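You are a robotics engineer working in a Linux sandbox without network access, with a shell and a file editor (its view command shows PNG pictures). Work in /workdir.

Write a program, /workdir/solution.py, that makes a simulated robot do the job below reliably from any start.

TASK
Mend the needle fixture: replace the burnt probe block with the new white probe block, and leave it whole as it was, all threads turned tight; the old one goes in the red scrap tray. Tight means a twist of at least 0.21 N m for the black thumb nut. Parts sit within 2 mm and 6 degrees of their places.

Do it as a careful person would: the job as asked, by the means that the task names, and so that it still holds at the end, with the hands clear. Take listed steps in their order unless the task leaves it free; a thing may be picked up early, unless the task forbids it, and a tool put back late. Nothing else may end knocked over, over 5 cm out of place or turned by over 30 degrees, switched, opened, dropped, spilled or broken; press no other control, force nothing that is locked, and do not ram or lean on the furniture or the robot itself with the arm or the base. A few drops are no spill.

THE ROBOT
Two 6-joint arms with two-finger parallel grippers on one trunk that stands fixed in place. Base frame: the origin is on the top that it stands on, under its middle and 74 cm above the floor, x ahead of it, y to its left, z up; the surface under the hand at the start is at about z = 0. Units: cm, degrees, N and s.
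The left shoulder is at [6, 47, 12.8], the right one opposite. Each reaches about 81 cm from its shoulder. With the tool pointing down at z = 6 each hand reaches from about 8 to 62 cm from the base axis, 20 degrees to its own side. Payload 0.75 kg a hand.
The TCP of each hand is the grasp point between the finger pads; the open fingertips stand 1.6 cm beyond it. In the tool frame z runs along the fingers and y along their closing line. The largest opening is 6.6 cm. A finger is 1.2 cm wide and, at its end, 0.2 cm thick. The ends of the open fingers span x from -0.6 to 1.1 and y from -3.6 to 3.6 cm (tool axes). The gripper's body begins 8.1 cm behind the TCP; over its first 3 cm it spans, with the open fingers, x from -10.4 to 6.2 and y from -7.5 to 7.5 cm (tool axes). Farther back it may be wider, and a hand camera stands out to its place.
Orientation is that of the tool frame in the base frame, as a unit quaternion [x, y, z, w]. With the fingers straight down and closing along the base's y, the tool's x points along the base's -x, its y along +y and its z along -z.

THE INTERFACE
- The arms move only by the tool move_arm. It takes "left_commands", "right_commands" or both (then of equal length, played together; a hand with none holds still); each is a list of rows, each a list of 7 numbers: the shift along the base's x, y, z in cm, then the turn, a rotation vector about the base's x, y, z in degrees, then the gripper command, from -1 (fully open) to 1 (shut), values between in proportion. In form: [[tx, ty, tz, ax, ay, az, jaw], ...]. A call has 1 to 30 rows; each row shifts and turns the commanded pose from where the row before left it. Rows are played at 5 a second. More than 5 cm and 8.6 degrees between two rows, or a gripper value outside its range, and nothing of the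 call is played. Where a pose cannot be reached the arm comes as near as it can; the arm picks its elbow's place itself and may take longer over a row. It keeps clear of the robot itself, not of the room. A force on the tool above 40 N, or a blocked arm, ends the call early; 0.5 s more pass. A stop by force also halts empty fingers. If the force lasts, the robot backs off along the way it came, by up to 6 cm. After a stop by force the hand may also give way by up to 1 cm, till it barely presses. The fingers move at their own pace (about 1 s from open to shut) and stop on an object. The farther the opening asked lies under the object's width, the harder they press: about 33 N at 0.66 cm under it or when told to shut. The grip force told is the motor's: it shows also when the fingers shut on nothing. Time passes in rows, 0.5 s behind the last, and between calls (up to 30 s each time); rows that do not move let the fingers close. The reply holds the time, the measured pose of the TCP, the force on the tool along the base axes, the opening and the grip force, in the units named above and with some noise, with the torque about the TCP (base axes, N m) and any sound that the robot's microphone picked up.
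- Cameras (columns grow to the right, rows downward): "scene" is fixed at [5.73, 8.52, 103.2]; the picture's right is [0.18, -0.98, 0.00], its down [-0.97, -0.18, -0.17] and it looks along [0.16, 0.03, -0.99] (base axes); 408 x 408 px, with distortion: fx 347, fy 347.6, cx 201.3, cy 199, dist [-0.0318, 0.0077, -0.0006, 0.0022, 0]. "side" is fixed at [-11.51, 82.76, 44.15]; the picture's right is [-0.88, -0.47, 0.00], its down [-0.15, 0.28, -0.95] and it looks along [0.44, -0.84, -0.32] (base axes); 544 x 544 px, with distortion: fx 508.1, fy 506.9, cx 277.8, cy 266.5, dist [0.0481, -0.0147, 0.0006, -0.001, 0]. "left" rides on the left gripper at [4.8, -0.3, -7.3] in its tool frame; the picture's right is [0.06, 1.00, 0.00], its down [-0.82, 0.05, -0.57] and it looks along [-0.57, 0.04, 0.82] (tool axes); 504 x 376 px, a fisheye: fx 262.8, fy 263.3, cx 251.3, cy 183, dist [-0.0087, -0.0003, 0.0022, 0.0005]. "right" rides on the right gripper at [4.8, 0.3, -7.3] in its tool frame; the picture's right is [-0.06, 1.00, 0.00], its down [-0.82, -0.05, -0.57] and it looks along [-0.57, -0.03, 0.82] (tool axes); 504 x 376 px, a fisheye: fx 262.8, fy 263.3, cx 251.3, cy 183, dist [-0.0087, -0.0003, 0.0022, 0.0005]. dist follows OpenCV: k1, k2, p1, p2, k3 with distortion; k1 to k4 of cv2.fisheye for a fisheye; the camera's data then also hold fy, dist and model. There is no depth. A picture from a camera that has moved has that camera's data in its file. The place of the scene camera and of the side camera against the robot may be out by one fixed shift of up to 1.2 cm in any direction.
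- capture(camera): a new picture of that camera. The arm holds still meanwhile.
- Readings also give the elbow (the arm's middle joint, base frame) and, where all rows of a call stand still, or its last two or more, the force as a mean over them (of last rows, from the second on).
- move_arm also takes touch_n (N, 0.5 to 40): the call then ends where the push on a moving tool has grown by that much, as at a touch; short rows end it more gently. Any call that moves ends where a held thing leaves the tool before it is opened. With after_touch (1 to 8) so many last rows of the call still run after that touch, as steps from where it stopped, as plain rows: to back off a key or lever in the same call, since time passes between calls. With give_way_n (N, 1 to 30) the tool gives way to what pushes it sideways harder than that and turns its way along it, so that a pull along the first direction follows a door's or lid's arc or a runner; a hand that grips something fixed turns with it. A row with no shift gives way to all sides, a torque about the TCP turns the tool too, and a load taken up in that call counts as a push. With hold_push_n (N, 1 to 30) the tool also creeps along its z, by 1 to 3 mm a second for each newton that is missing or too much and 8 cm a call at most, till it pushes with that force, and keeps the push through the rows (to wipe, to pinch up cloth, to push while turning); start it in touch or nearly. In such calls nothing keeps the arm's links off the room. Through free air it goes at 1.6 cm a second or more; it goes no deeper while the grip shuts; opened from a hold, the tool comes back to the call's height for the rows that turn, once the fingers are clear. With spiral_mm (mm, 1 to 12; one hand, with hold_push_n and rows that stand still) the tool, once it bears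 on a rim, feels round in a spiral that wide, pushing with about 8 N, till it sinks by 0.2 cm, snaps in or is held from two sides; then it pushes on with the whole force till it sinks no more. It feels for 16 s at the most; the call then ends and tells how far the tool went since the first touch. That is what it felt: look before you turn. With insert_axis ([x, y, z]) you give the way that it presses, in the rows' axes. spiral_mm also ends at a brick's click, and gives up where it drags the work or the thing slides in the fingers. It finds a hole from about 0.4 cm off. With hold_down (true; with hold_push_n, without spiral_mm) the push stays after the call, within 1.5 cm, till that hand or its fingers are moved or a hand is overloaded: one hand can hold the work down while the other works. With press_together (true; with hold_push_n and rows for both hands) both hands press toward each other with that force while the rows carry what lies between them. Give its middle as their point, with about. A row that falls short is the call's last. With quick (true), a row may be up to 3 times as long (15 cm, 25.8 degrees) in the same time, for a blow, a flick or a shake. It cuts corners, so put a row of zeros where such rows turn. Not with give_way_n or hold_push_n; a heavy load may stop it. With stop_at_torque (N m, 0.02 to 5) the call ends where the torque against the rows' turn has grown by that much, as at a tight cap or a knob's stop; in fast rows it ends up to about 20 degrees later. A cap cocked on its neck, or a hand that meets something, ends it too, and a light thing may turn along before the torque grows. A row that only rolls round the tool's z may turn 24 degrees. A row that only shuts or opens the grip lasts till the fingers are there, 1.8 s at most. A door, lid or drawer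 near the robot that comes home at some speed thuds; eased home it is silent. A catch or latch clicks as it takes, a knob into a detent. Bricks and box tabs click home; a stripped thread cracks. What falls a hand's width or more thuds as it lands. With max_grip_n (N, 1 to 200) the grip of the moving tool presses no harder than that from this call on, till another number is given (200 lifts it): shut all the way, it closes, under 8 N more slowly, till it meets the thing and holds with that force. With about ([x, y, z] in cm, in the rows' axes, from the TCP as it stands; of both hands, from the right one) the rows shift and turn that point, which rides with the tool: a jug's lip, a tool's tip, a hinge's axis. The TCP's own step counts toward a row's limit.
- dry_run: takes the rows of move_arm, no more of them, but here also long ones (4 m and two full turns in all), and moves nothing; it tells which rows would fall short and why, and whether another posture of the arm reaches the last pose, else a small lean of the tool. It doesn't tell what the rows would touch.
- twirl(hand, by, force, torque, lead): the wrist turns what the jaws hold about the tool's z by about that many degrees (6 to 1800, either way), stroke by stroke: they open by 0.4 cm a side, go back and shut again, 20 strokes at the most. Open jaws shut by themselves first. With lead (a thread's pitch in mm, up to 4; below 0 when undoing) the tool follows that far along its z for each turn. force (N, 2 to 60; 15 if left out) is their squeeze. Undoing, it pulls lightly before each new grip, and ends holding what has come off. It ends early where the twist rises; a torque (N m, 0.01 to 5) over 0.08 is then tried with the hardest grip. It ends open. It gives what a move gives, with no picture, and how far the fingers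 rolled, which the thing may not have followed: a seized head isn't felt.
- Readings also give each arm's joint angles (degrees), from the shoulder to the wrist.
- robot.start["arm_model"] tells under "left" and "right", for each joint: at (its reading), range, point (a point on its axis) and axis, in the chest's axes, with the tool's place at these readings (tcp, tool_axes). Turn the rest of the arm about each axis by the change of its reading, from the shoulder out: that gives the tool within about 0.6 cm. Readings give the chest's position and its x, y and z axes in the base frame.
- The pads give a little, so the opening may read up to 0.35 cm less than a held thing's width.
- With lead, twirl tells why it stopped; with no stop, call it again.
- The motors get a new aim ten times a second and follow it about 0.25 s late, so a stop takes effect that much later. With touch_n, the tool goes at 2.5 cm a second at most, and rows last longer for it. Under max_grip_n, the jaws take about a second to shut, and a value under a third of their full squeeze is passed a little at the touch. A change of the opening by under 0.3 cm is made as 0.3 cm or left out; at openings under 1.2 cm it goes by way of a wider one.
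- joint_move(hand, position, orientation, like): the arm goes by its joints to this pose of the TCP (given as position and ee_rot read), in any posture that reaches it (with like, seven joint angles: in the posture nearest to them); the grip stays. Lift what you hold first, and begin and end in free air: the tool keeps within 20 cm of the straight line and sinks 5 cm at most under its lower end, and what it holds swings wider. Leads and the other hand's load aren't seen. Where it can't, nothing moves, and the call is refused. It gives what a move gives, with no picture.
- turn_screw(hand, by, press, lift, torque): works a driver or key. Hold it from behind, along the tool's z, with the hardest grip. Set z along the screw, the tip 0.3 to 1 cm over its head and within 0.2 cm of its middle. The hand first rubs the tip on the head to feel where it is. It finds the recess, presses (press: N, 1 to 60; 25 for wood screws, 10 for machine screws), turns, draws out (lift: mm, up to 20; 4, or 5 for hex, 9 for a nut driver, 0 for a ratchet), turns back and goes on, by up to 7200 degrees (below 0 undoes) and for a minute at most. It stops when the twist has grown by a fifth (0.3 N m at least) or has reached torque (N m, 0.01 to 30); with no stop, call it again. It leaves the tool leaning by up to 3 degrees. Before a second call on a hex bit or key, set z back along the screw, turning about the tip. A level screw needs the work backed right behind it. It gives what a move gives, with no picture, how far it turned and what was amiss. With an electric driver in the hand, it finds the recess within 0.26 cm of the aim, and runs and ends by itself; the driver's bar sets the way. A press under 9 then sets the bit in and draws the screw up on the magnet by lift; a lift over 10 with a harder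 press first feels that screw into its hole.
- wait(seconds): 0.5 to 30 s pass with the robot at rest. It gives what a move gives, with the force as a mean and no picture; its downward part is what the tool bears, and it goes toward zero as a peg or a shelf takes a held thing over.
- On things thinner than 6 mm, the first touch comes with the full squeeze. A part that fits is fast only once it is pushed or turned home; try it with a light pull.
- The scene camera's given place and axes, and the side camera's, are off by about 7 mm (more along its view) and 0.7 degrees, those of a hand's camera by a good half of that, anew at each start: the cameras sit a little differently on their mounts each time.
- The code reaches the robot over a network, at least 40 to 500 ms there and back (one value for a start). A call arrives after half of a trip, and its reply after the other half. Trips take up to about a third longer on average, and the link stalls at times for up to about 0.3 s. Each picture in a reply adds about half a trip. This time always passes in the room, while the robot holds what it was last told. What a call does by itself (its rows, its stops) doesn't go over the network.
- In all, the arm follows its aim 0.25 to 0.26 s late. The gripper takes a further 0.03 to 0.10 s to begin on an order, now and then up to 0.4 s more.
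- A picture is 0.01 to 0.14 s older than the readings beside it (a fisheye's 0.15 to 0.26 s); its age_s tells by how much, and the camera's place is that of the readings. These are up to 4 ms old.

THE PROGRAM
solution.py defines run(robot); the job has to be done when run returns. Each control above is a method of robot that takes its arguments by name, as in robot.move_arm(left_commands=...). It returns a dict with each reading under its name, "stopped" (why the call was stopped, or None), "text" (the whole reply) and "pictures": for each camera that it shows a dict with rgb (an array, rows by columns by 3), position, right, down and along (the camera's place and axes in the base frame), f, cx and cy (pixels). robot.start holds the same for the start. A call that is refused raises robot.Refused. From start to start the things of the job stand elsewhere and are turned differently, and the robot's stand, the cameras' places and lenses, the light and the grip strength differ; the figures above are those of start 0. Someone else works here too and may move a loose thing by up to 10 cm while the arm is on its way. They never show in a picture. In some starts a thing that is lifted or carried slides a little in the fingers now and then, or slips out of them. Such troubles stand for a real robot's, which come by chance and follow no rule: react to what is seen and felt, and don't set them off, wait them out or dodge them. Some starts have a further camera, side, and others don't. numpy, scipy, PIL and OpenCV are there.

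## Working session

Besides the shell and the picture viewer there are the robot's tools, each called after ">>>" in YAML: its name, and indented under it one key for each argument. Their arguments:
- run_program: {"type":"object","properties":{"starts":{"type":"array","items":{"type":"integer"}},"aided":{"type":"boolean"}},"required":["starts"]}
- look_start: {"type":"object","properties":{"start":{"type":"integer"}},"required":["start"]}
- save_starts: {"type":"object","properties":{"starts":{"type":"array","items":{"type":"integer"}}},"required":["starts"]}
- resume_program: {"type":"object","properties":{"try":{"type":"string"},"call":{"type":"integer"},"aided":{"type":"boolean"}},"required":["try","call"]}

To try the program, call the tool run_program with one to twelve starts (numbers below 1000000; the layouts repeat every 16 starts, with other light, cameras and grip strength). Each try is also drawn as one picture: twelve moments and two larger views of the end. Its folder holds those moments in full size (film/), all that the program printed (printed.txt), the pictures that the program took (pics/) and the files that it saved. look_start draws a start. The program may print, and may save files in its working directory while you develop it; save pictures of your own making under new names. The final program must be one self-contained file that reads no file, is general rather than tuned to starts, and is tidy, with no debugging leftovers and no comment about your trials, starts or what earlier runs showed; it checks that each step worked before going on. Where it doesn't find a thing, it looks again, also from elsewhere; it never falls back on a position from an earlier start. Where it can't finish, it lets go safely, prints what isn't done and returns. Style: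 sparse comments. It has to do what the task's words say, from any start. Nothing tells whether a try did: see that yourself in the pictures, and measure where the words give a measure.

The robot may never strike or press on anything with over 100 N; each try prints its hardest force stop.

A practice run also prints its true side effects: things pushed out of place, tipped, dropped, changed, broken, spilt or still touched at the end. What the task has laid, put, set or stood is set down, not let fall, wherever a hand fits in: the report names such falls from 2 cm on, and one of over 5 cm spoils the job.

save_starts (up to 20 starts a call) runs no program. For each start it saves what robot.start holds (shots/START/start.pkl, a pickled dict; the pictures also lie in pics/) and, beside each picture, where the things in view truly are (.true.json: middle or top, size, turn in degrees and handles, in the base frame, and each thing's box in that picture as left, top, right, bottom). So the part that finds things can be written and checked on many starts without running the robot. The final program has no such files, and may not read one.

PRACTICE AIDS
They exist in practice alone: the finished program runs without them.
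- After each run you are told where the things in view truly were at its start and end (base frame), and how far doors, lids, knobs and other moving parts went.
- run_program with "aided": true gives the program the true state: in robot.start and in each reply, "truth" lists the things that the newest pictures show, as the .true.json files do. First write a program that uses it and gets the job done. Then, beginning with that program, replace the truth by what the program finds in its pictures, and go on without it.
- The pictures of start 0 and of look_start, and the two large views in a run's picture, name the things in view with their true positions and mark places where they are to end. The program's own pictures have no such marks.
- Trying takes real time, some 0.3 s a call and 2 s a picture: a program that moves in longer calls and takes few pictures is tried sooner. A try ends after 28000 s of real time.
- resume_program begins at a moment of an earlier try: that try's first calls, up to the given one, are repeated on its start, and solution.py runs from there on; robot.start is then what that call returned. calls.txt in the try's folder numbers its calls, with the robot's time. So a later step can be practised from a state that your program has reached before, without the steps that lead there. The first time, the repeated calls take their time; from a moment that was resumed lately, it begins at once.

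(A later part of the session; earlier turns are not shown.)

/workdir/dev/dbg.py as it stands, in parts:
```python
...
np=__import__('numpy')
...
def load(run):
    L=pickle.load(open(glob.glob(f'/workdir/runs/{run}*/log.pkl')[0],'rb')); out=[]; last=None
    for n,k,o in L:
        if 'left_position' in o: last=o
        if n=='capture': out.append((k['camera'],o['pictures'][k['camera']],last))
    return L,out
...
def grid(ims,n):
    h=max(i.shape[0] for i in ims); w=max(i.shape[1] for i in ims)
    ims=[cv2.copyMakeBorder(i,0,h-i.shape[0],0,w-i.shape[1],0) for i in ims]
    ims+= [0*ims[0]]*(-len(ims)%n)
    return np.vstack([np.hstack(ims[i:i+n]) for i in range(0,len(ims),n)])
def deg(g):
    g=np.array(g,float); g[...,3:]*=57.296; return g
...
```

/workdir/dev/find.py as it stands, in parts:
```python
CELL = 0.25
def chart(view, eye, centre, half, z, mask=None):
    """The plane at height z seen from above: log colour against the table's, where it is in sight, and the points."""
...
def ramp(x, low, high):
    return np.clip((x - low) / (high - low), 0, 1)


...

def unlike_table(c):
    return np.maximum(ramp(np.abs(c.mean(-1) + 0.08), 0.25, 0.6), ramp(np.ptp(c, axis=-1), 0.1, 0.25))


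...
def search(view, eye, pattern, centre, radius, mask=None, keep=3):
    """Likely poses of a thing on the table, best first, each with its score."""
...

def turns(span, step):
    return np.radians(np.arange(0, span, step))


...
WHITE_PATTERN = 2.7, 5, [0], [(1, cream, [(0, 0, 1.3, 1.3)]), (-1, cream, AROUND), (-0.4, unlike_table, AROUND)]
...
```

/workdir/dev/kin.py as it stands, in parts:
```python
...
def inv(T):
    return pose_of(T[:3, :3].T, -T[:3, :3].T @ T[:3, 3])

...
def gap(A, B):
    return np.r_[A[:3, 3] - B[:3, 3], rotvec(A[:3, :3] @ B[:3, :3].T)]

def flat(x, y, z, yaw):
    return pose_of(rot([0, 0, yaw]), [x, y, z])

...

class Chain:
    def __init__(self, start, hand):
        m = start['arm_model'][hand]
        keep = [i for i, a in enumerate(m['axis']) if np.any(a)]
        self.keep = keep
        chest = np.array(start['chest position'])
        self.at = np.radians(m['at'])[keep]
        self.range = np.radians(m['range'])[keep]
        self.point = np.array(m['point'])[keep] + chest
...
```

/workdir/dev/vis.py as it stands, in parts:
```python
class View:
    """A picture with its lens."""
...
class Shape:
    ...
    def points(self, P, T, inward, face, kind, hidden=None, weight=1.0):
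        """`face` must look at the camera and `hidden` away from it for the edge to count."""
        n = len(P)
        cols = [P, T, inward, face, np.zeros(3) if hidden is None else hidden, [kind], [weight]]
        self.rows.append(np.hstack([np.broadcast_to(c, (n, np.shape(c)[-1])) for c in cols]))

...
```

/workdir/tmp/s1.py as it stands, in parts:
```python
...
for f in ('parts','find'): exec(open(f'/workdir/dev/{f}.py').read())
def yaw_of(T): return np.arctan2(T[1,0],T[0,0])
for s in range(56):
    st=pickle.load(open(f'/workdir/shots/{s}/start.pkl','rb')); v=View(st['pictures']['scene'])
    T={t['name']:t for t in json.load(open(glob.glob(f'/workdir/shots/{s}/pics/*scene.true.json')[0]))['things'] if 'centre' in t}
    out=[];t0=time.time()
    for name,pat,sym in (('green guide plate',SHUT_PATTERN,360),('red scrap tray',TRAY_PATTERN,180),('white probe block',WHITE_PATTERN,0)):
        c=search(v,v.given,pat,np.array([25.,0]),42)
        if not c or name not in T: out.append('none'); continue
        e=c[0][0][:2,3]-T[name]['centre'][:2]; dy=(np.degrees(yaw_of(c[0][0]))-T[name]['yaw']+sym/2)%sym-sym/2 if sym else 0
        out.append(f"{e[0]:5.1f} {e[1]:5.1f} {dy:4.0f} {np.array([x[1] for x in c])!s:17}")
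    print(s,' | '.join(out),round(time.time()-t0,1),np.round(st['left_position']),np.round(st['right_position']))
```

```bash
cd /workdir/dev; python3 - <<'E'
s=open('find.py').read()
s=s.replace("def unlike_table(c):","def paper(c):\n    return ramp(c.mean(-1), 0.08, 0.22)\n\n\ndef unlike_table(c):")
s+="""LEAFLET_PATTERN = 0, 25, turns(96, 4) - 0.8, [(1, paper, [(3, 0, 3, 21)]), (-1, paper, [(-1.5, 0, 1.5, 21)]),
                                              (-0.5, paper, [(2, 0, 2, 24), (2, 0, 2, 21)])]
"""
open('find.py','w').write(s)
E
cat > /workdir/tmp/s2.py <<'E'
exec(open('/workdir/dev/dbg.py').read())
for f in ('parts','find'): exec(open(f'/workdir/dev/{f}.py').read())
for s in range(0,56):
    st=pickle.load(open(f'/workdir/shots/{s}/start.pkl','rb')); v=View(st['pictures']['scene'])
    T={t['name']:t for t in json.load(open(glob.glob(f'/workdir/shots/{s}/pics/*scene.true.json')[0]))['things'] if 'centre' in t}
    t0=time.time();c=search(v,v.given,LEAFLET_PATTERN,np.array([35.,0]),25)
    t=T['fixture leaflet']; Lf=flat(*t['centre'][:2],0,np.radians(t['yaw']+90))@flat(-9.65,0,0,0)
    print(s,[(deg(gap(inv(Lf)@p,np.eye(4)))[[0,1,5]].round().tolist(),round(float(x),2)) for p,x in c[:2]],round(time.time()-t0,1))
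E
python3 /workdir/tmp/s2.py
```

```text
0 [([4.0, -5.0, 18.0], 0.38), ([2.0, 12.0, -2.0], 0.35)] 1.4
1 [([-1.0, -0.0, -2.0], 0.54), ([-0.0, 11.0, -2.0], 0.51)] 0.9
2 [([1.0, 1.0, -2.0], 0.56), ([8.0, 15.0, -30.0], 0.39)] 0.9
3 [([0.0, -0.0, 1.0], 0.54), ([9.0, 0.0, -7.0], 0.51)] 0.8
4 [([0.0, 4.0, 0.0], 0.48), ([1.0, -7.0, 0.0], 0.41)] 0.9
5 [([4.0, 1.0, 5.0], 0.42), ([4.0, 10.0, -7.0], 0.41)] 0.8
6 [([20.0, 7.0, -2.0], 0.4), ([17.0, 10.0, -30.0], 0.37)] 0.9
7 [([4.0, 10.0, -47.0], 0.4), ([6.0, -3.0, 1.0], 0.35)] 0.8
8 [([9.0, -4.0, 5.0], 0.41), ([4.0, 9.0, -43.0], 0.4)] 0.8
9 [([-3.0, -1.0, 2.0], 0.52), ([-4.0, 3.0, -6.0], 0.51)] 0.8
10 [([0.0, -3.0, -3.0], 0.52), ([-0.0, -12.0, -3.0], 0.48)] 0.8
11 [([-0.0, 4.0, 0.0], 0.53), ([-0.0, 6.0, 0.0], 0.53)] 1.0
12 [([0.0, 0.0, -3.0], 0.56), ([8.0, -1.0, 5.0], 0.53)] 1.2
13 [([6.0, -4.0, 1.0], 0.46), ([-2.0, -10.0, 1.0], 0.32)] 1.2
14 [([1.0, 2.0, -4.0], 0.6), ([9.0, 14.0, -48.0], 0.38)] 1.3
15 [([1.0, 1.0, -3.0], 0.48), ([1.0, -8.0, 1.0], 0.41)] 1.1
16 [([-0.0, 2.0, -6.0], 0.56), ([9.0, -4.0, 6.0], 0.39)] 0.8
17 [([2.0, 5.0, -2.0], 0.56), ([10.0, 5.0, 2.0], 0.45)] 0.8
18 [([-1.0, 4.0, -6.0], 0.35), ([-1.0, 0.0, 6.0], 0.33)] 1.0
19 [([8.0, -6.0, 1.0], 0.59), ([3.0, 5.0, -19.0], 0.4)] 1.0
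20 [([10.0, -15.0, 0.0], 0.47), ([11.0, 4.0, -12.0], 0.42)] 1.2
21 [([9.0, -8.0, -7.0], 0.55), ([0.0, 2.0, 1.0], 0.42)] 1.2
22 [([3.0, 12.0, 26.0], 0.32), ([7.0, 9.0, 10.0], 0.31)] 1.1
23 [([8.0, 16.0, 9.0], 0.35), ([8.0, 19.0, 9.0], 0.35)] 0.8
24 [([9.0, -8.0, 5.0], 0.51), ([0.0, -4.0, 1.0], 0.46)] 0.8
25 [([1.0, -1.0, -2.0], 0.46), ([1.0, -3.0, 6.0], 0.42)] 0.8
26 [([6.0, 12.0, -39.0], 0.47), ([10.0, -3.0, 5.0], 0.41)] 0.8
27 [([0.0, 2.0, 0.0], 0.42), ([0.0, 12.0, 0.0], 0.42)] 1.2
28 [([-0.0, 2.0, -7.0], 0.47), ([2.0, 16.0, -3.0], 0.43)] 1.2
29 [([8.0, 8.0, 5.0], 0.51), ([0.0, 3.0, -3.0], 0.34)] 1.3
30 [([7.0, 15.0, 12.0], 0.34), ([8.0, 5.0, 40.0], 0.32)] 1.3
31 [([1.0, -6.0, -3.0], 0.39), ([1.0, 1.0, -3.0], 0.39)] 1.3
32 [([0.0, 2.0, -2.0], 0.46), ([0.0, 5.0, -2.0], 0.46)] 1.3
33 [([-0.0, 7.0, -2.0], 0.41), ([-0.0, 14.0, -2.0], 0.41)] 1.3
34 [([0.0, 11.0, -2.0], 0.43), ([-1.0, 5.0, -6.0], 0.41)] 1.3
35 [([6.0, 4.0, 5.0], 0.52), ([7.0, -7.0, 1.0], 0.49)] 1.1
36 [([9.0, -7.0, 0.0], 0.52), ([9.0, -10.0, 0.0], 0.52)] 1.3
37 [([8.0, 4.0, 1.0], 0.37), ([8.0, -3.0, 1.0], 0.37)] 0.9
38 [([-1.0, 12.0, -2.0], 0.39), ([-2.0, 9.0, -2.0], 0.39)] 0.9
39 [([9.0, 5.0, 5.0], 0.45), ([1.0, 6.0, 1.0], 0.44)] 0.8
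40 [([10.0, -7.0, -3.0], 0.51), ([10.0, -14.0, 1.0], 0.47)] 0.8
41 [([-1.0, -1.0, -2.0], 0.55), ([4.0, 13.0, -30.0], 0.5)] 0.9
42 [([-0.0, 0.0, 1.0], 0.47), ([11.0, -15.0, 5.0], 0.39)] 1.1
43 [([7.0, 1.0, 4.0], 0.4), ([7.0, -5.0, 4.0], 0.4)] 1.1
44 [([-0.0, 2.0, -3.0], 0.6), ([8.0, 0.0, 5.0], 0.49)] 0.9
45 [([5.0, 13.0, -31.0], 0.56), ([-1.0, -3.0, -3.0], 0.5)] 1.0
46 [([0.0, -1.0, 0.0], 0.59), ([-1.0, 2.0, -8.0], 0.59)] 1.1
47 [([9.0, 6.0, 5.0], 0.53), ([5.0, 13.0, -27.0], 0.47)] 0.9
48 [([-1.0, -1.0, -2.0], 0.54), ([7.0, -1.0, 6.0], 0.47)] 0.9
49 [([9.0, 13.0, 6.0], 0.38), ([6.0, -6.0, 22.0], 0.34)] 1.0
50 [([6.0, 12.0, -26.0], 0.3), ([9.0, 7.0, 42.0], 0.28)] 0.8
51 [([1.0, -1.0, -3.0], 0.59), ([8.0, 15.0, -31.0], 0.54)] 1.0
52 [([-2.0, -2.0, 0.0], 0.39), ([-3.0, -13.0, 4.0], 0.31)] 1.1
53 [([8.0, 9.0, 5.0], 0.48), ([8.0, 11.0, 5.0], 0.48)] 0.8
54 [([-1.0, 0.0, -2.0], 0.41), ([-1.0, 13.0, -6.0], 0.36)] 1.0
55 [([7.0, 14.0, 9.0], 0.33), ([8.0, 10.0, 9.0], 0.33)] 1.5
```

```bash
cd /workdir/dev; python3 - <<'E'
s=open('find.py').read()
s=s[:s.index('LEAFLET_PATTERN')]
s=s.replace("def paper(c):\n    return ramp(c.mean(-1), 0.08, 0.22)\n\n\n","")
s=s.replace("def turns(span, step):",'''class BareTable:
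    """Where a picture shows the bare table top."""

    def __init__(self, view, eye):
        c, seen, P = chart(view, eye, (25, 0), 50, 0)
        c = cv2.GaussianBlur(c, (0, 0), 1.5)
        slope = np.hypot(*(np.abs(np.gradient(c, CELL, axis=a)).max(-1) for a in (0, 1)))
        plain = seen & (slope < 0.13) & (np.abs(c.mean(-1) + 0.15) < 0.4) & (np.ptp(c, axis=-1) < 0.15)
        plain = cv2.morphologyEx(plain.astype(np.uint8), cv2.MORPH_OPEN, cv2.getStructuringElement(cv2.MORPH_ELLIPSE, (11, 11)))
        labels = cv2.connectedComponents(plain)[1]
        self.bare = (labels == np.bincount(labels[labels > 0], minlength=2).argmax()).astype(np.float32)
        self.corner = P[0, 0, :2]

    def at(self, points):
        i = np.clip(np.round((points[..., :2] - self.corner) / CELL).astype(int), 0, len(self.bare) - 1)
        return self.bare[i[..., 1], i[..., 0]]

    def around(self, p, radius):
        a = turns(360, 10)
        return self.at(p[:2] + radius * np.c_[np.cos(a), np.sin(a)]).mean()


def turns(span, step):''')
open('find.py','w').write(s)
E
cat > /workdir/tmp/s2.py <<'E'
exec(open('/workdir/dev/dbg.py').read())
for f in ('parts','find'): exec(open(f'/workdir/dev/{f}.py').read())
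ims=[]
for s in range(0,56):
    st=pickle.load(open(f'/workdir/shots/{s}/start.pkl','rb')); v=View(st['pictures']['scene'])
    T={t['name']:t for t in json.load(open(glob.glob(f'/workdir/shots/{s}/pics/*scene.true.json')[0]))['things'] if 'centre' in t}
    B=BareTable(v,v.given)
    c=search(v,v.given,WHITE_PATTERN,np.array([25.,0]),42,keep=6)
    print(s,[(round(float(x),2),round(float(B.around(p[:,3],4.5)),2),'OK' if np.hypot(*(p[:2,3]-T['white probe block']['centre'][:2]))<4 else 'fix' if np.hypot(*(p[:2,3]-T['green guide plate']['centre'][:2]))<10 else '') for p,x in c])
    if s<20:
        c,seen,P=chart(v,v.given,(25,0),50,0); im=np.clip(np.exp(c)*140,0,255)[...,::-1]; im[...,1]+=B.bare*50; ims.append(np.clip(im,0,255).astype(np.uint8))
cv2.imwrite('/workdir/tmp/a.png',grid(ims,5))
E
python3 /workdir/tmp/s2.py
```

```text
0 [(0.6, 1.0, 'OK'), (0.49, 0.25, 'fix'), (0.47, 0.0, ''), (0.45, 0.25, 'fix'), (0.45, 0.0, ''), (0.44, 0.0, '')]
1 [(0.72, 1.0, 'OK'), (0.4, 0.25, 'fix'), (0.39, 0.31, 'fix'), (0.32, 0.0, ''), (0.3, 0.17, ''), (0.23, 0.22, '')]
2 [(0.74, 0.94, 'OK'), (0.37, 0.25, 'fix'), (0.35, 0.25, 'fix'), (0.27, 0.0, ''), (0.2, 0.0, ''), (0.15, 0.36, '')]
3 [(0.71, 1.0, 'OK'), (0.45, 0.03, ''), (0.42, 0.0, ''), (0.41, 0.22, 'fix'), (0.4, 0.25, 'fix'), (0.34, 0.0, '')]
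4 [(0.69, 1.0, 'OK'), (0.5, 0.0, ''), (0.45, 0.0, ''), (0.43, 0.0, ''), (0.37, 0.28, 'fix'), (0.36, 0.0, '')]
5 [(0.56, 0.0, ''), (0.51, 0.0, ''), (0.49, 0.0, ''), (0.48, 0.28, 'fix'), (0.45, 0.25, 'fix'), (0.45, 0.56, 'OK')]
6 [(0.66, 0.86, 'OK'), (0.52, 0.0, ''), (0.48, 0.0, ''), (0.47, 0.33, 'fix'), (0.44, 0.28, 'fix'), (0.38, 0.0, '')]
7 [(0.74, 1.0, 'OK'), (0.46, 0.0, ''), (0.44, 0.31, 'fix'), (0.43, 0.0, ''), (0.41, 0.28, 'fix'), (0.21, 0.42, '')]
8 [(0.76, 0.94, 'OK'), (0.53, 0.0, ''), (0.41, 0.31, 'fix'), (0.41, 0.28, 'fix'), (0.38, 0.0, ''), (0.35, 0.0, '')]
9 [(0.75, 0.83, 'OK'), (0.41, 0.0, ''), (0.39, 0.0, ''), (0.39, 0.25, ''), (0.38, 0.22, 'fix'), (0.23, 0.0, '')]
10 [(0.77, 1.0, 'OK'), (0.57, 0.0, ''), (0.39, 0.22, 'fix'), (0.35, 0.0, ''), (0.34, 0.25, 'fix'), (0.28, 0.0, '')]
11 [(0.74, 0.81, 'OK'), (0.41, 0.31, 'fix'), (0.39, 0.31, 'fix'), (0.3, 0.0, ''), (0.23, 0.0, ''), (0.23, 0.0, '')]
12 [(0.68, 1.0, 'OK'), (0.51, 0.0, ''), (0.4, 0.25, 'fix'), (0.38, 0.11, 'fix'), (0.32, 0.0, ''), (0.31, 0.0, '')]
13 [(0.71, 1.0, 'OK'), (0.48, 0.0, ''), (0.41, 0.28, 'fix'), (0.35, 0.0, ''), (0.33, 0.0, ''), (0.18, 0.47, '')]
14 [(0.82, 0.94, 'OK'), (0.52, 0.0, ''), (0.37, 0.31, 'fix'), (0.37, 0.28, 'fix'), (0.31, 0.0, ''), (0.3, 0.0, '')]
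15 [(0.55, 0.89, 'OK'), (0.48, 0.0, ''), (0.43, 0.22, 'fix'), (0.43, 0.0, 'fix'), (0.3, 0.0, ''), (0.23, 0.42, '')]
16 [(0.68, 0.94, 'OK'), (0.52, 0.06, ''), (0.49, 0.0, ''), (0.47, 0.0, ''), (0.44, 0.28, 'fix'), (0.43, 0.25, 'fix')]
17 [(0.66, 0.97, 'OK'), (0.43, 0.31, 'fix'), (0.42, 0.28, 'fix'), (0.35, 0.0, ''), (0.3, 0.03, ''), (0.27, 0.0, '')]
18 [(0.7, 0.97, 'OK'), (0.42, 0.03, ''), (0.38, 0.31, 'fix'), (0.38, 0.31, 'fix'), (0.36, 0.0, ''), (0.19, 0.0, '')]
19 [(0.73, 1.0, 'OK'), (0.51, 0.0, ''), (0.5, 0.0, ''), (0.44, 0.25, 'fix'), (0.43, 0.11, ''), (0.41, 0.28, 'fix')]
20 [(0.71, 0.97, 'OK'), (0.44, 0.0, ''), (0.42, 0.0, ''), (0.39, 0.25, 'fix'), (0.33, 0.17, 'fix'), (0.27, 0.0, '')]
21 [(0.66, 1.0, 'OK'), (0.47, 0.0, ''), (0.4, 0.25, 'fix'), (0.39, 0.25, 'fix'), (0.34, 0.0, ''), (0.3, 0.0, '')]
22 [(0.7, 0.86, 'OK'), (0.41, 0.31, 'fix'), (0.4, 0.31, 'fix'), (0.31, 0.17, ''), (0.2, 0.0, ''), (0.15, 1.0, '')]
23 [(0.7, 0.94, 'OK'), (0.54, 0.0, ''), (0.41, 0.28, 'fix'), (0.41, 0.31, 'fix'), (0.32, 0.0, ''), (0.22, 0.0, '')]
24 [(0.75, 0.89, 'OK'), (0.52, 0.0, ''), (0.39, 0.28, 'fix'), (0.39, 0.28, 'fix'), (0.38, 0.0, ''), (0.31, 0.0, '')]
25 [(0.72, 0.86, 'OK'), (0.54, 0.11, ''), (0.44, 0.0, ''), (0.43, 0.25, 'fix'), (0.4, 0.0, ''), (0.4, 0.0, '')]
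26 [(0.6, 1.0, 'OK'), (0.42, 0.28, 'fix'), (0.4, 0.28, 'fix'), (0.22, 0.0, ''), (0.22, 0.42, ''), (0.22, 0.42, '')]
27 [(0.76, 0.86, 'OK'), (0.4, 0.31, 'fix'), (0.38, 0.33, 'fix'), (0.29, 0.0, ''), (0.28, 0.0, ''), (0.26, 0.0, '')]
28 [(0.7, 0.92, 'OK'), (0.59, 0.0, ''), (0.46, 0.0, ''), (0.44, 0.14, 'fix'), (0.41, 0.25, 'fix'), (0.4, 0.0, '')]
29 [(0.66, 1.0, 'OK'), (0.42, 0.39, 'fix'), (0.41, 0.0, ''), (0.31, 0.0, ''), (0.31, 0.14, ''), (0.28, 0.0, '')]
30 [(0.68, 0.97, 'OK'), (0.47, 0.36, 'fix'), (0.42, 0.0, ''), (0.41, 0.08, ''), (0.41, 0.0, ''), (0.29, 0.0, '')]
31 [(0.57, 0.0, ''), (0.48, 0.19, 'fix'), (0.47, 1.0, 'OK'), (0.43, 0.0, 'fix'), (0.43, 0.0, ''), (0.2, 1.0, '')]
32 [(0.76, 1.0, 'OK'), (0.4, 0.25, 'fix'), (0.4, 0.22, 'fix'), (0.38, 0.0, ''), (0.33, 0.0, ''), (0.29, 0.0, '')]
33 [(0.68, 1.0, 'OK'), (0.44, 0.25, 'fix'), (0.42, 0.28, 'fix'), (0.31, 0.0, ''), (0.29, 0.0, ''), (0.22, 0.44, '')]
34 [(0.5, 0.0, ''), (0.49, 0.75, 'OK'), (0.41, 0.31, 'fix'), (0.39, 0.36, 'fix'), (0.38, 0.0, ''), (0.28, 0.0, '')]
35 [(0.58, 1.0, 'OK'), (0.47, 0.33, 'fix'), (0.42, 0.0, ''), (0.41, 0.31, 'fix'), (0.35, 0.0, ''), (0.25, 0.5, '')]
36 [(0.66, 0.97, 'OK'), (0.44, 0.0, ''), (0.4, 0.25, 'fix'), (0.39, 0.0, ''), (0.36, 0.0, ''), (0.35, 0.19, 'fix')]
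37 [(0.75, 0.92, 'OK'), (0.4, 0.25, 'fix'), (0.4, 0.22, 'fix'), (0.22, 0.44, ''), (0.22, 0.47, ''), (0.22, 0.5, '')]
38 [(0.74, 0.94, 'OK'), (0.43, 0.0, ''), (0.43, 0.28, 'fix'), (0.42, 0.28, 'fix'), (0.4, 0.0, ''), (0.32, 0.06, '')]
39 [(0.69, 0.97, 'OK'), (0.39, 0.25, 'fix'), (0.36, 0.25, 'fix'), (0.32, 0.0, ''), (0.3, 0.0, ''), (0.18, 0.0, '')]
40 [(0.67, 0.94, 'OK'), (0.41, 0.0, ''), (0.39, 0.28, 'fix'), (0.36, 0.28, 'fix'), (0.28, 0.0, ''), (0.2, 0.42, '')]
41 [(0.7, 0.92, 'OK'), (0.58, 0.11, ''), (0.42, 0.19, 'fix'), (0.41, 0.0, ''), (0.38, 0.22, 'fix'), (0.2, 0.0, '')]
42 [(0.8, 1.0, 'OK'), (0.38, 0.0, ''), (0.36, 0.25, 'fix'), (0.33, 0.25, 'fix'), (0.3, 0.0, ''), (0.22, 0.0, '')]
43 [(0.69, 0.86, 'OK'), (0.53, 0.0, ''), (0.46, 0.31, 'fix'), (0.43, 0.0, ''), (0.42, 0.33, 'fix'), (0.32, 0.0, '')]
44 [(0.66, 1.0, 'OK'), (0.54, 0.0, ''), (0.43, 0.14, 'fix'), (0.41, 0.28, 'fix'), (0.38, 0.0, ''), (0.32, 0.0, '')]
45 [(0.75, 1.0, 'OK'), (0.47, 0.0, ''), (0.41, 0.39, 'fix'), (0.39, 0.0, ''), (0.37, 0.0, ''), (0.35, 0.0, '')]
46 [(0.78, 0.94, 'OK'), (0.42, 0.42, 'fix'), (0.39, 0.11, ''), (0.31, 0.0, ''), (0.28, 0.0, ''), (0.2, 0.0, '')]
47 [(0.56, 0.92, 'OK'), (0.4, 0.17, 'fix'), (0.4, 0.0, 'fix'), (0.35, 0.0, ''), (0.29, 0.06, ''), (0.19, 0.53, '')]
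48 [(0.73, 0.97, 'OK'), (0.52, 0.0, ''), (0.5, 0.0, ''), (0.49, 0.0, ''), (0.44, 0.22, 'fix'), (0.41, 0.25, 'fix')]
49 [(0.58, 0.97, 'OK'), (0.43, 0.25, 'fix'), (0.41, 0.31, 'fix'), (0.36, 0.0, ''), (0.32, 0.0, ''), (0.29, 0.0, '')]
50 [(0.7, 0.0, 'OK'), (0.38, 0.28, 'fix'), (0.37, 0.28, 'fix'), (0.31, 0.0, ''), (0.2, 0.0, ''), (0.2, 0.0, '')]
51 [(0.7, 1.0, 'OK'), (0.53, 0.0, ''), (0.48, 0.0, ''), (0.42, 0.28, 'fix'), (0.38, 0.28, 'fix'), (0.28, 0.0, '')]
52 [(0.77, 0.94, 'OK'), (0.41, 0.0, ''), (0.38, 0.0, ''), (0.38, 0.28, 'fix'), (0.32, 0.17, 'fix'), (0.29, 0.0, '')]
53 [(0.57, 0.61, 'OK'), (0.41, 0.25, 'fix'), (0.4, 0.28, 'fix'), (0.31, 0.0, ''), (0.24, 0.0, ''), (0.23, 0.56, '')]
54 [(0.74, 0.97, 'OK'), (0.44, 0.31, 'fix'), (0.42, 0.0, ''), (0.41, 0.28, 'fix'), (0.33, 0.19, ''), (0.28, 0.0, '')]
55 [(0.68, 0.92, 'OK'), (0.36, 0.22, 'fix'), (0.31, 0.28, 'fix'), (0.3, 0.0, ''), (0.18, 0.39, 'fix'), (0.12, 0.28, '')]
```

View /workdir/tmp/a.png

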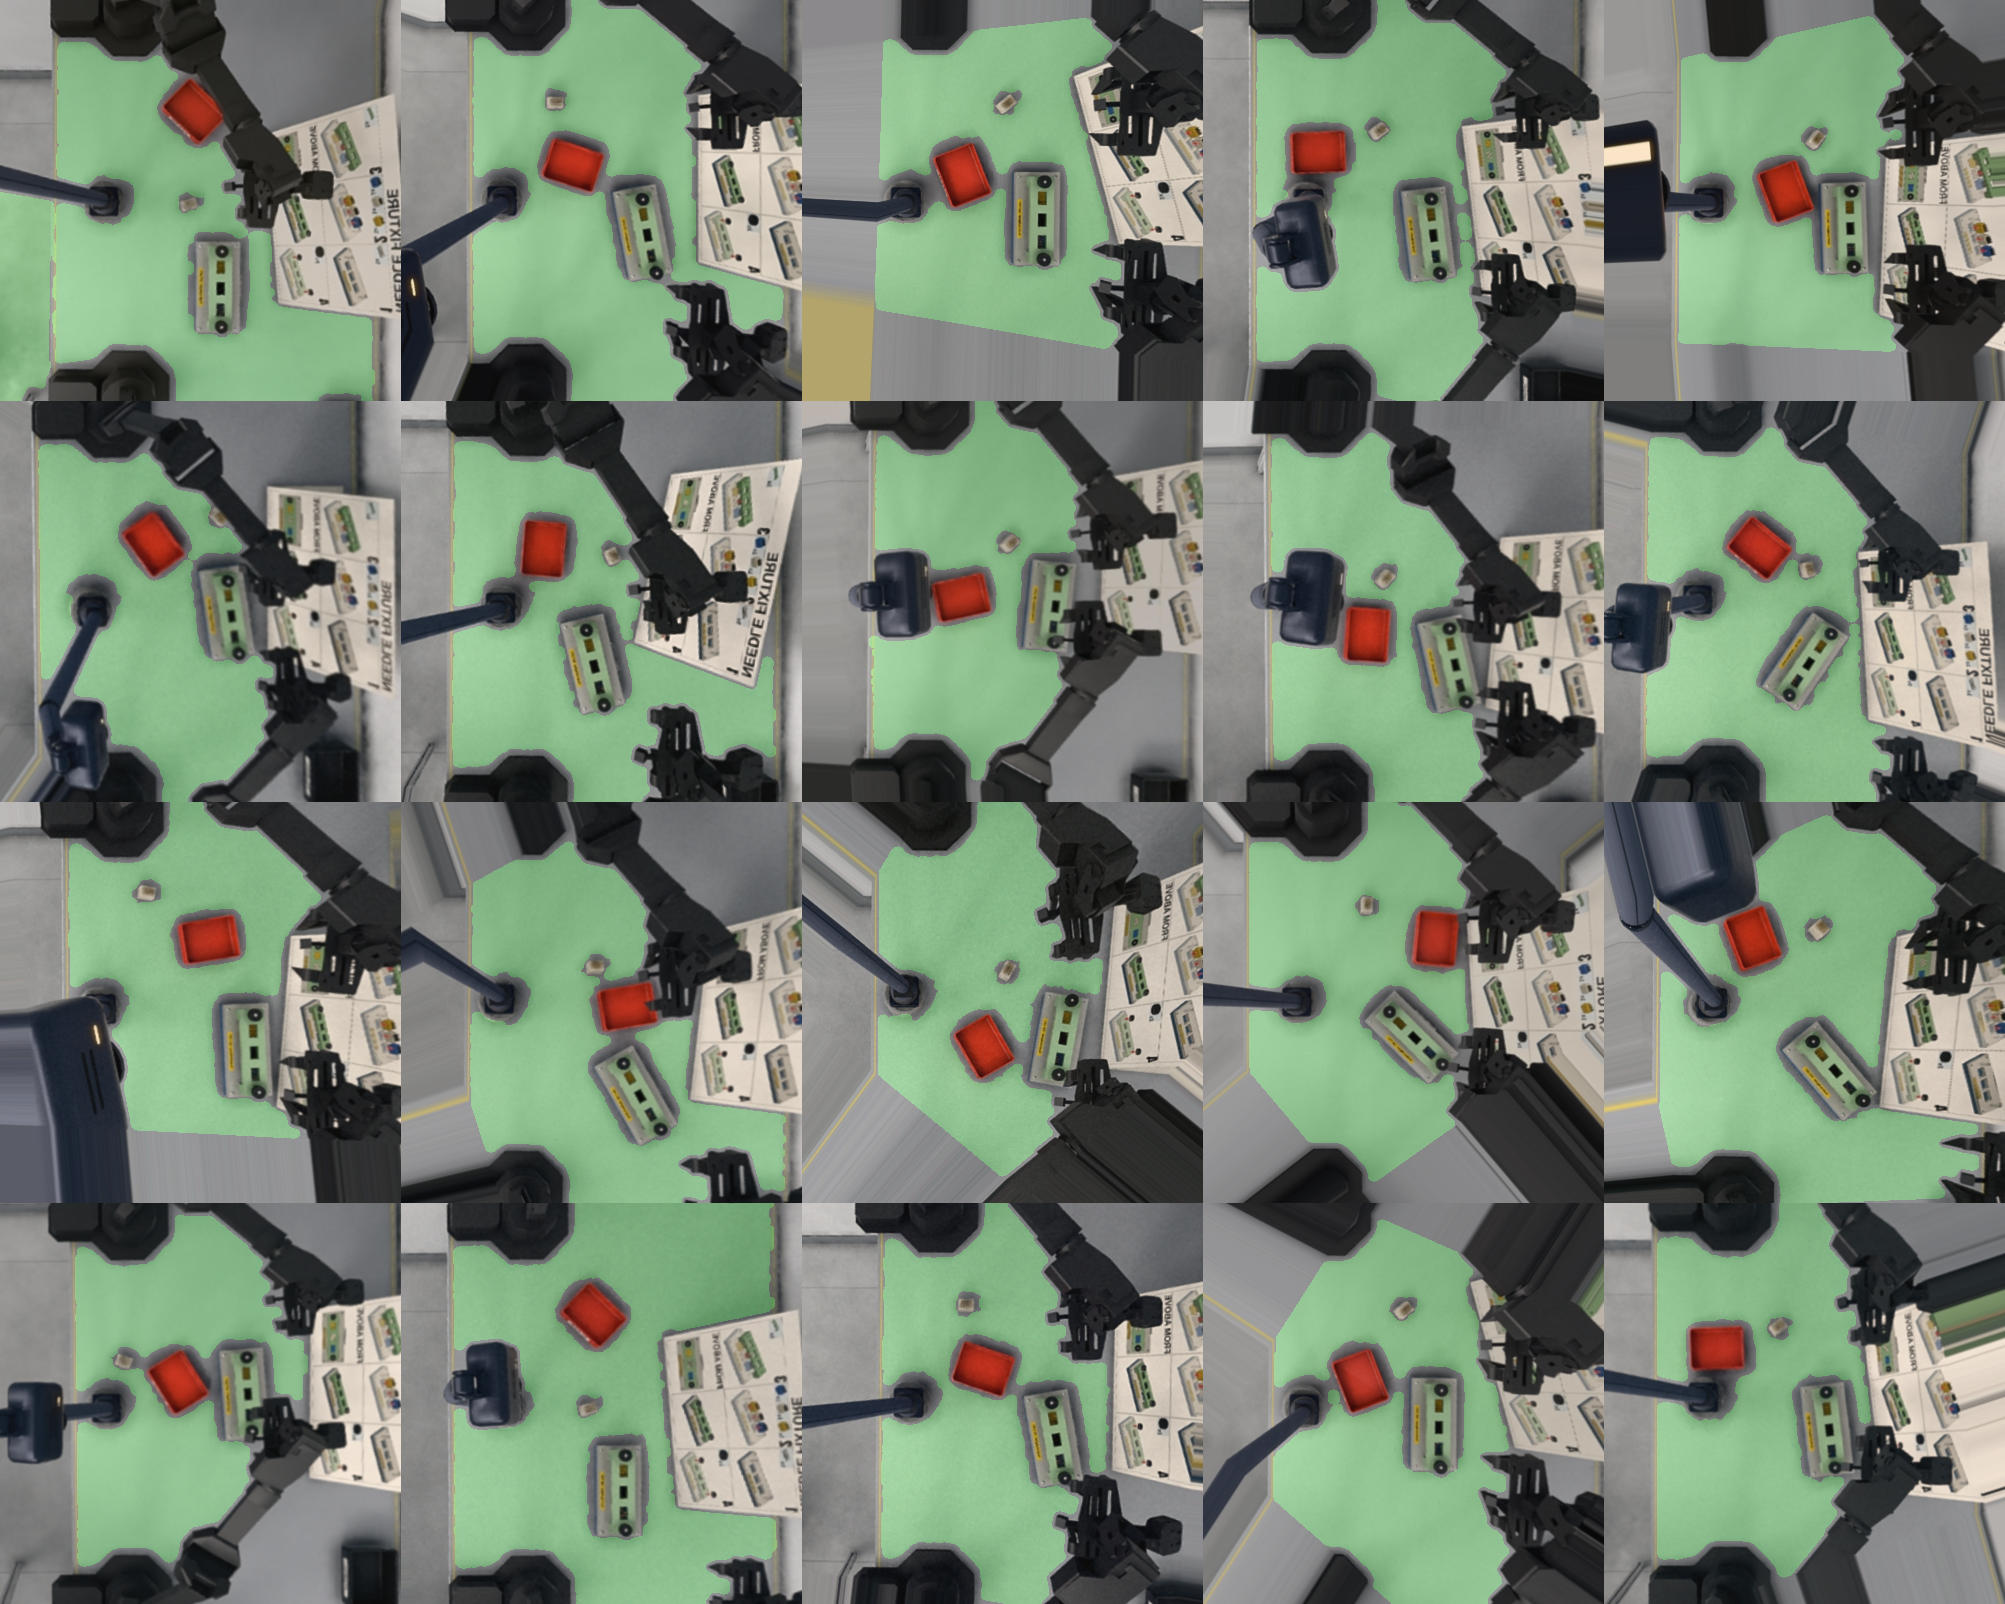

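```bash
cd /workdir/dev; python3 - <<'E'
s=open('find.py').read()
s=s.replace("""        labels = cv2.connectedComponents(plain)[1]
        self.bare = (labels == np.bincount(labels[labels > 0], minlength=2).argmax()).astype(np.float32)
""","""        labels = cv2.connectedComponents(plain)[1]
        self.bare = (labels > 0) & (np.bincount(labels.ravel())[labels] * CELL ** 2 > 300)
""")
open('find.py','w').write(s)
k=open('kin.py').read()
k=k.replace("class Chain:","""def yaw_of(T):
    return np.arctan2(T[1, 0], T[0, 0])

def heading(T):
    return np.arctan2(-T[0, 1], T[1, 1])

def wrap(a):
    return (a + np.pi) % (2 * np.pi) - np.pi

def lean(T):
    return np.degrees(np.arcsin(min(1, np.hypot(*T[:2, 2]))))

def level(T):
    return flat(*T[:2, 3], 0, yaw_of(T))

def raised(T, by):
    return flat(0, 0, by, 0) @ T

class Chain:""")
open('kin.py','w').write(k)
E
grep -n "at \|turn\|pull\|truth" ../runs/013_start2/printed.txt | cut -c1-220 | head -70; grep -n "^see" ../runs/013_start2/printed.txt ../runs/014_start2/printed.txt | cut -c1-200
```

```text
6:at 3 20.9 tcp [-8.76  0.05  7.5 ] z [-0.11  0.31] j6 -160.1 F [1.7, -0.6, 2.3] [0.13, 0.04, 0.02] w 4.19 0.0 
7:turn 25.3 tcp [-8.77 -0.    7.6 ] z [0.51 0.01] j6 158.7 F [-0.2, 0.2, 3.6] [-0.04, -0.19, -0.05] w 2.88 23.7 
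8:at 3 34.4 tcp [-8.71  0.03  7.94] z [0.59 0.38] j6 -158.4 F [-0.6, 0.2, 0.9] [-0.05, -0.03, -0.03] w 4.19 0.1 
9:turn 38.4 tcp [-8.78 -0.02  7.89] z [0.05 0.03] j6 159.0 F [-3.3, 3.7, 6.4] [0.11, 0.15, -0.03] w 2.85 24.9 
10:at 0 42.2 tcp [-8.84  0.08  7.74] z [-0.16 -0.02] j6 -159.5 F [-1.1, 4.1, -0.5] [-0.04, -0.04, 0.01] w 4.15 0.1 
11:turn 46.5 tcp [-8.75 -0.01  7.82] z [0.04 0.09] j6 159.2 F [-1.8, 0.6, 8.7] [0.07, 0.23, -0.01] w 2.82 24.9 
12:at 1 52.0 tcp [-8.79  0.02  7.94] z [-0.14  0.03] j6 -159.5 F [0.0, 0.2, -3.2] [-0.05, 0.01, -0.02] w 4.22 0.0 
13:turn 56.5 tcp [-8.73 -0.05  8.07] z [ 0.03 -0.14] j6 158.9 F [2.4, -1.3, -0.5] [-0.01, 0.23, -0.01] w 2.91 23.5 
14:at 2 62.9 tcp [-8.78  0.07  7.98] z [-0.04  0.3 ] j6 -160.1 F [2.9, -4.7, 0.3] [0.13, 0.06, -0.01] w 4.19 0.0 
15:turn 67.1 tcp [-8.75  0.05  8.13] z [0.26 0.47] j6 158.8 F [3.1, -3.5, -1.3] [0.12, 0.02, -0.02] w 2.82 22.8 
16:at 3 76.0 tcp [-8.78  0.12  8.04] z [ 0.16 -0.  ] j6 -159.0 F [-0.7, 0.1, -1.9] [0.0, -0.02, -0.01] w 4.22 0.0 
17:turn 80.2 tcp [-8.73  0.    8.18] z [0.27 0.09] j6 159.1 F [1.1, -0.4, -6.1] [-0.02, 0.23, 0.0] w 2.85 23.3 
18:at 3 89.1 tcp [-8.9  -0.02  8.04] z [-0.14 -0.04] j6 -159.7 F [-2.0, 3.6, -0.4] [-0.06, 0.01, 0.05] w 4.15 0.0 
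19:turn 93.2 tcp [-8.8  -0.02  8.13] z [-0.21 -0.14] j6 158.6 F [-3.8, 4.5, 3.1] [-0.1, -0.02, -0.03] w 2.88 23.0 
20:at 3 100.9 tcp [-8.74  0.02  8.38] z [0.13 0.22] j6 -159.9 F [2.3, -2.9, -0.1] [-0.03, 0.06, 0.04] w 4.19 0.0 
21:turn 105.1 tcp [-8.79 -0.03  8.36] z [0.18 0.08] j6 158.9 F [2.0, -4.7, -0.3] [-0.07, 0.04, 0.02] w 2.82 23.4 
22:at 3 112.8 tcp [-8.8   0.06  8.44] z [-0.13  0.06] j6 -159.7 F [4.2, -3.6, -0.2] [0.01, 0.05, 0.02] w 4.22 0.1 
23:turn 117.0 tcp [-8.74 -0.04  8.51] z [0.21 0.24] j6 158.8 F [3.1, -3.4, -0.5] [0.04, 0.06, -0.01] w 2.88 23.2 
24:   truth [('needle fi', [31.6, 3.8, 3.5], -90.0, 0), ('black thu', [31.3, 12.7, 7.2], -100.0, 0), ('black thu', [31.3, -5.0, 6.4], -90.0, 0)]
25:pull 118.3 tcp [-8.88 -0.21  9.31] z [-0.09 -0.27] j6 159.1 F [-0.1, 1.3, -2.7] [-0.09, -0.1, -0.02] w 2.88 23.1 
27:   truth [('needle fi', [31.6, 3.8, 3.5], -90.0, 0), ('black thu', [30.9, 13.0, 10.3], -100.0, 1), ('black thu', [31.3, -5.0, 6.4], -90.0, 0)]
29:   truth [('white pro', [24.2, -23.4, 2.1], 140.0, 0), ('green gui', [31.3, 3.8, 4.3], -90.0, 0), ('black thu', [29.6, 26.3, 0.8], 116.0, 0), ('black thu', [31.3, -5.0, 6.4], -90.0, 0), ('burnt pro', [31.3, 3.8, 3.9],
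30:   truth [('white pro', [24.2, -23.4, 2.1], 140.0, 0), ('green gui', [31.3, 3.8, 4.3], -90.0, 0), ('black thu', [29.6, 26.3, 0.8], 116.0, 0), ('black thu', [31.3, -5.0, 6.4], -90.0, 0), ('burnt pro', [31.3, 3.8, 3.9],
34:at 1 147.0 tcp [ 8.71 -0.03  7.77] z [0.18 0.61] j6 159.7 F [1.7, 1.1, 2.0] [-0.1, 0.04, 0.01] w 4.19 0.2 
35:turn 151.4 tcp [8.76 0.09 7.74] z [-0.2   0.29] j6 -159.9 F [-0.6, -0.4, 5.4] [-0.08, -0.15, -0.05] w 2.85 23.2 
36:at 3 160.0 tcp [8.9  0.   7.62] z [0.28 0.07] j6 159.5 F [1.0, 1.3, -2.9] [0.1, -0.08, -0.03] w 4.25 0.0 
37:turn 164.2 tcp [ 9.   -0.27  7.82] z [ 0.64 -0.83] j6 -159.1 F [-3.7, -4.1, -4.2] [-0.02, -0.08, -0.05] w 2.91 23.7 
38:at 1 169.8 tcp [8.71 0.03 7.9 ] z [ 0.24 -0.  ] j6 160.4 F [3.3, 5.6, 0.3] [-0.11, 0.09, 0.01] w 4.19 0.1 
39:turn 173.8 tcp [ 8.79 -0.13  8.  ] z [-0.2 -0.1] j6 -159.0 F [-0.7, 0.1, -6.4] [0.27, -0.06, -0.03] w 2.82 24.6 
40:at 1 179.1 tcp [ 8.8  -0.06  7.85] z [ 0.29 -0.2 ] j6 159.6 F [1.1, 2.6, -1.6] [0.07, -0.06, 0.0] w 4.22 0.1 
41:turn 183.3 tcp [ 8.83 -0.05  7.92] z [-0.16 -0.11] j6 -159.2 F [2.9, 3.3, -3.0] [0.06, 0.02, -0.05] w 2.88 23.7 
42:at 0 187.1 tcp [ 8.76 -0.03  8.07] z [-0.13  0.1 ] j6 159.4 F [0.9, 0.3, -1.0] [0.04, -0.06, 0.01] w 4.19 0.0 
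43:turn 191.5 tcp [8.86 0.06 8.2 ] z [-0.21 -0.09] j6 -159.3 F [-0.3, -1.3, 0.1] [0.07, 0.04, -0.05] w 2.88 23.1 
44:at 0 195.7 tcp [8.79 0.04 8.23] z [-0.33  0.06] j6 159.3 F [3.4, 4.7, 0.8] [-0.12, 0.02, 0.0] w 4.19 0.0 
45:turn 200.0 tcp [8.77 0.01 8.32] z [-0.46 -0.09] j6 -158.9 F [2.0, 2.3, 0.2] [0.2, 0.2, -0.03] w 2.82 23.2 
46:at 0 204.0 tcp [8.78 0.07 8.3 ] z [-0.4   0.23] j6 159.8 F [1.8, 1.3, 0.2] [0.03, 0.02, 0.0] w 4.22 0.0 
47:turn 208.7 tcp [8.83 0.01 8.48] z [-0.38  0.15] j6 -159.6 F [-1.3, -0.5, -0.7] [0.12, -0.1, 0.01] w 2.88 23.6 
48:at 1 213.9 tcp [ 8.88 -0.05  8.4 ] z [0.04 0.03] j6 159.6 F [-3.4, -4.6, -0.2] [0.06, -0.02, -0.01] w 4.19 0.0 
49:turn 218.0 tcp [ 8.88 -0.1   8.42] z [ 0.2  -0.53] j6 -159.7 F [-3.5, -4.3, 0.4] [0.06, -0.03, -0.02] w 2.88 25.2 
50:at 1 223.7 tcp [ 8.88 -0.04  8.22] z [ 0.08 -0.14] j6 159.6 F [-1.9, -4.5, -1.7] [0.1, -0.08, 0.0] w 4.19 0.1 
51:turn 227.7 tcp [ 8.8  -0.01  8.37] z [ 0.18 -0.06] j6 -159.3 F [0.7, -0.7, 1.7] [-0.12, 0.12, 0.04] w 2.82 24.7 
52:   truth [('needle fi', [31.3, 3.6, 3.5], -92.0, 0), ('black thu', [29.6, 26.3, 0.8], 116.0, 0), ('black thu', [30.7, -5.2, 7.3], -97.0, 0)]
53:pull 229.1 tcp [ 8.88 -0.08  9.06] z [ 0.67 -0.35] j6 -159.6 F [-0.1, -0.6, -3.0] [0.12, -0.07, 0.0] w 2.82 25.0 
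55:   truth [('needle fi', [31.3, 3.6, 3.5], -92.0, 0), ('black thu', [29.6, 26.3, 0.8], 116.0, 0), ('black thu', [30.6, -5.2, 10.1], -97.0, 1)]
57:   truth [('white pro', [24.2, -23.4, 2.1], 140.0, 0), ('green gui', [31.0, 3.6, 4.3], -92.0, 0), ('black thu', [29.6, 26.3, 0.8], 116.0, 0), ('black thu', [33.2, -18.0, 0.8], 83.0, 0), ('burnt pro', [31.0, 3.6, 3.9],
58:   truth [('white pro', [24.2, -23.4, 2.1], 140.0, 0), ('green gui', [31.0, 3.6, 4.3], -92.0, 0), ('black thu', [29.6, 26.3, 0.8], 116.0, 0), ('black thu', [33.2, -18.0, 0.8], 83.0, 0), ('burnt pro', [31.0, 3.6, 3.9],
66:   truth [('white pro', [24.2, -23.4, 2.1], 140.0, 0), ('green gui', [31.0, 3.7, 4.8], -92.0, 1), ('black thu', [29.6, 26.3, 0.8], 116.0, 0), ('black thu', [33.2, -18.0, 0.8], 83.0, 0), ('burnt pro', [31.0, 3.6, 3.9],
68:   truth [('white pro', [24.2, -23.4, 2.1], 140.0, 0), ('green gui', [31.0, 3.7, 5.5], -92.0, 1), ('black thu', [29.6, 26.3, 0.8], 116.0, 0), ('black thu', [33.2, -18.0, 0.8], 83.0, 0), ('burnt pro', [31.0, 3.6, 3.9],
70:   truth [('white pro', [24.2, -23.4, 2.1], 140.0, 0), ('green gui', [31.0, 3.7, 7.3], -92.0, 0), ('black thu', [29.6, 26.3, 0.8], 116.0, 0), ('black thu', [33.2, -18.0, 0.8], 83.0, 0), ('burnt pro', [31.0, 3.6, 3.9],
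72:   truth [('white pro', [24.2, -23.4, 2.1], 140.0, 0), ('green gui', [30.8, 4.1, 8.9], -92.0, 1), ('black thu', [29.6, 26.3, 0.8], 116.0, 0), ('black thu', [33.2, -18.0, 0.8], 83.0, 0), ('burnt pro', [31.0, 3.6, 3.9],
74:   truth [('white pro', [24.2, -23.4, 2.1], 140.0, 0), ('green gui', [18.7, 20.2, 1.3], -91.0, 0), ('black thu', [29.6, 26.3, 0.8], 116.0, 0), ('black thu', [33.2, -18.0, 0.8], 83.0, 0), ('burnt pro', [31.0, 3.6, 3.9]
75:   truth [('white pro', [24.2, -23.4, 2.1], 140.0, 0), ('green gui', [18.7, 20.2, 1.3], -91.0, 0), ('black thu', [29.6, 26.3, 0.8], 116.0, 0), ('black thu', [33.2, -18.0, 0.8], 83.0, 0), ('burnt pro', [31.0, 3.6, 3.9]
../runs/013_start2/printed.txt:3:see 474 0.98 innov [-0.5  -0.22  0.45 -3.69  3.17  1.  ] F [31.72  3.59  0.05] [  0.1   -0.07 -89.86]
../runs/013_start2/printed.txt:4:see 655 0.95 innov [-0.05 -0.04 -0.04  0.16  0.17 -0.13] F [31.69  3.66  0.04] [  0.01  -0.13 -90.  ]
../runs/013_start2/printed.txt:5:see 558 0.94 innov [-0.02 -0.04 -0.03  0.07  0.07 -0.06] F [31.68  3.69  0.03] [  0.    -0.07 -90.09]
../runs/013_start2/printed.txt:31:see 490 0.99 innov [ 0.14 -0.51 -0.04 -0.59  0.79 -0.39] F [31.18  3.87  0.  ] [  0.03   0.   -92.04]
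../runs/013_start2/printed.txt:32:see 628 0.95 innov [-0.21  0.03 -0.02 -0.07  0.09 -0.05] F [31.27  3.78  0.01] [  0.06  -0.   -91.  ]
../runs/013_start2/printed.txt:33:see 526 0.95 innov [-0.05 -0.01 -0.01 -0.12  0.05 -0.05] F [31.24  3.78  0.02] [  0.09   0.04 -90.87]
../runs/013_start2/printed.txt:60:see 463 0.99 innov [ 0.03  0.22  0.02  0.1   0.14 -0.1 ] F [31.43  3.37 -0.01] [  0.03  -0.17 -91.98]
../runs/013_start2/printed.txt:61:see 376 0.97 innov [-0.07 -0.02  0.03 -0.08  0.06 -0.1 ] F [31.45  3.44 -0.02] [  0.1    0.02 -91.71]
../runs/013_start2/printed.txt:62:see 353 0.96 innov [-0.01 -0.02  0.02 -0.    0.08 -0.03] F [31.42  3.45 -0.01] [  0.06  -0.05 -91.72]
../runs/014_start2/printed.txt:2:see 132 0.96 innov [ 0.02 -0.01 -0.01 -0.12  0.27 -0.01] F [31.43  3.46  0.01] [  0.3   -0.11 -91.72]
../runs/014_start2/printed.txt:3:see 122 0.99 innov [-0.01 -0.02  0.04  0.01  0.23 -0.1 ] F [31.41  3.48 -0.04] [  0.16  -0.18 -91.6 ]
```

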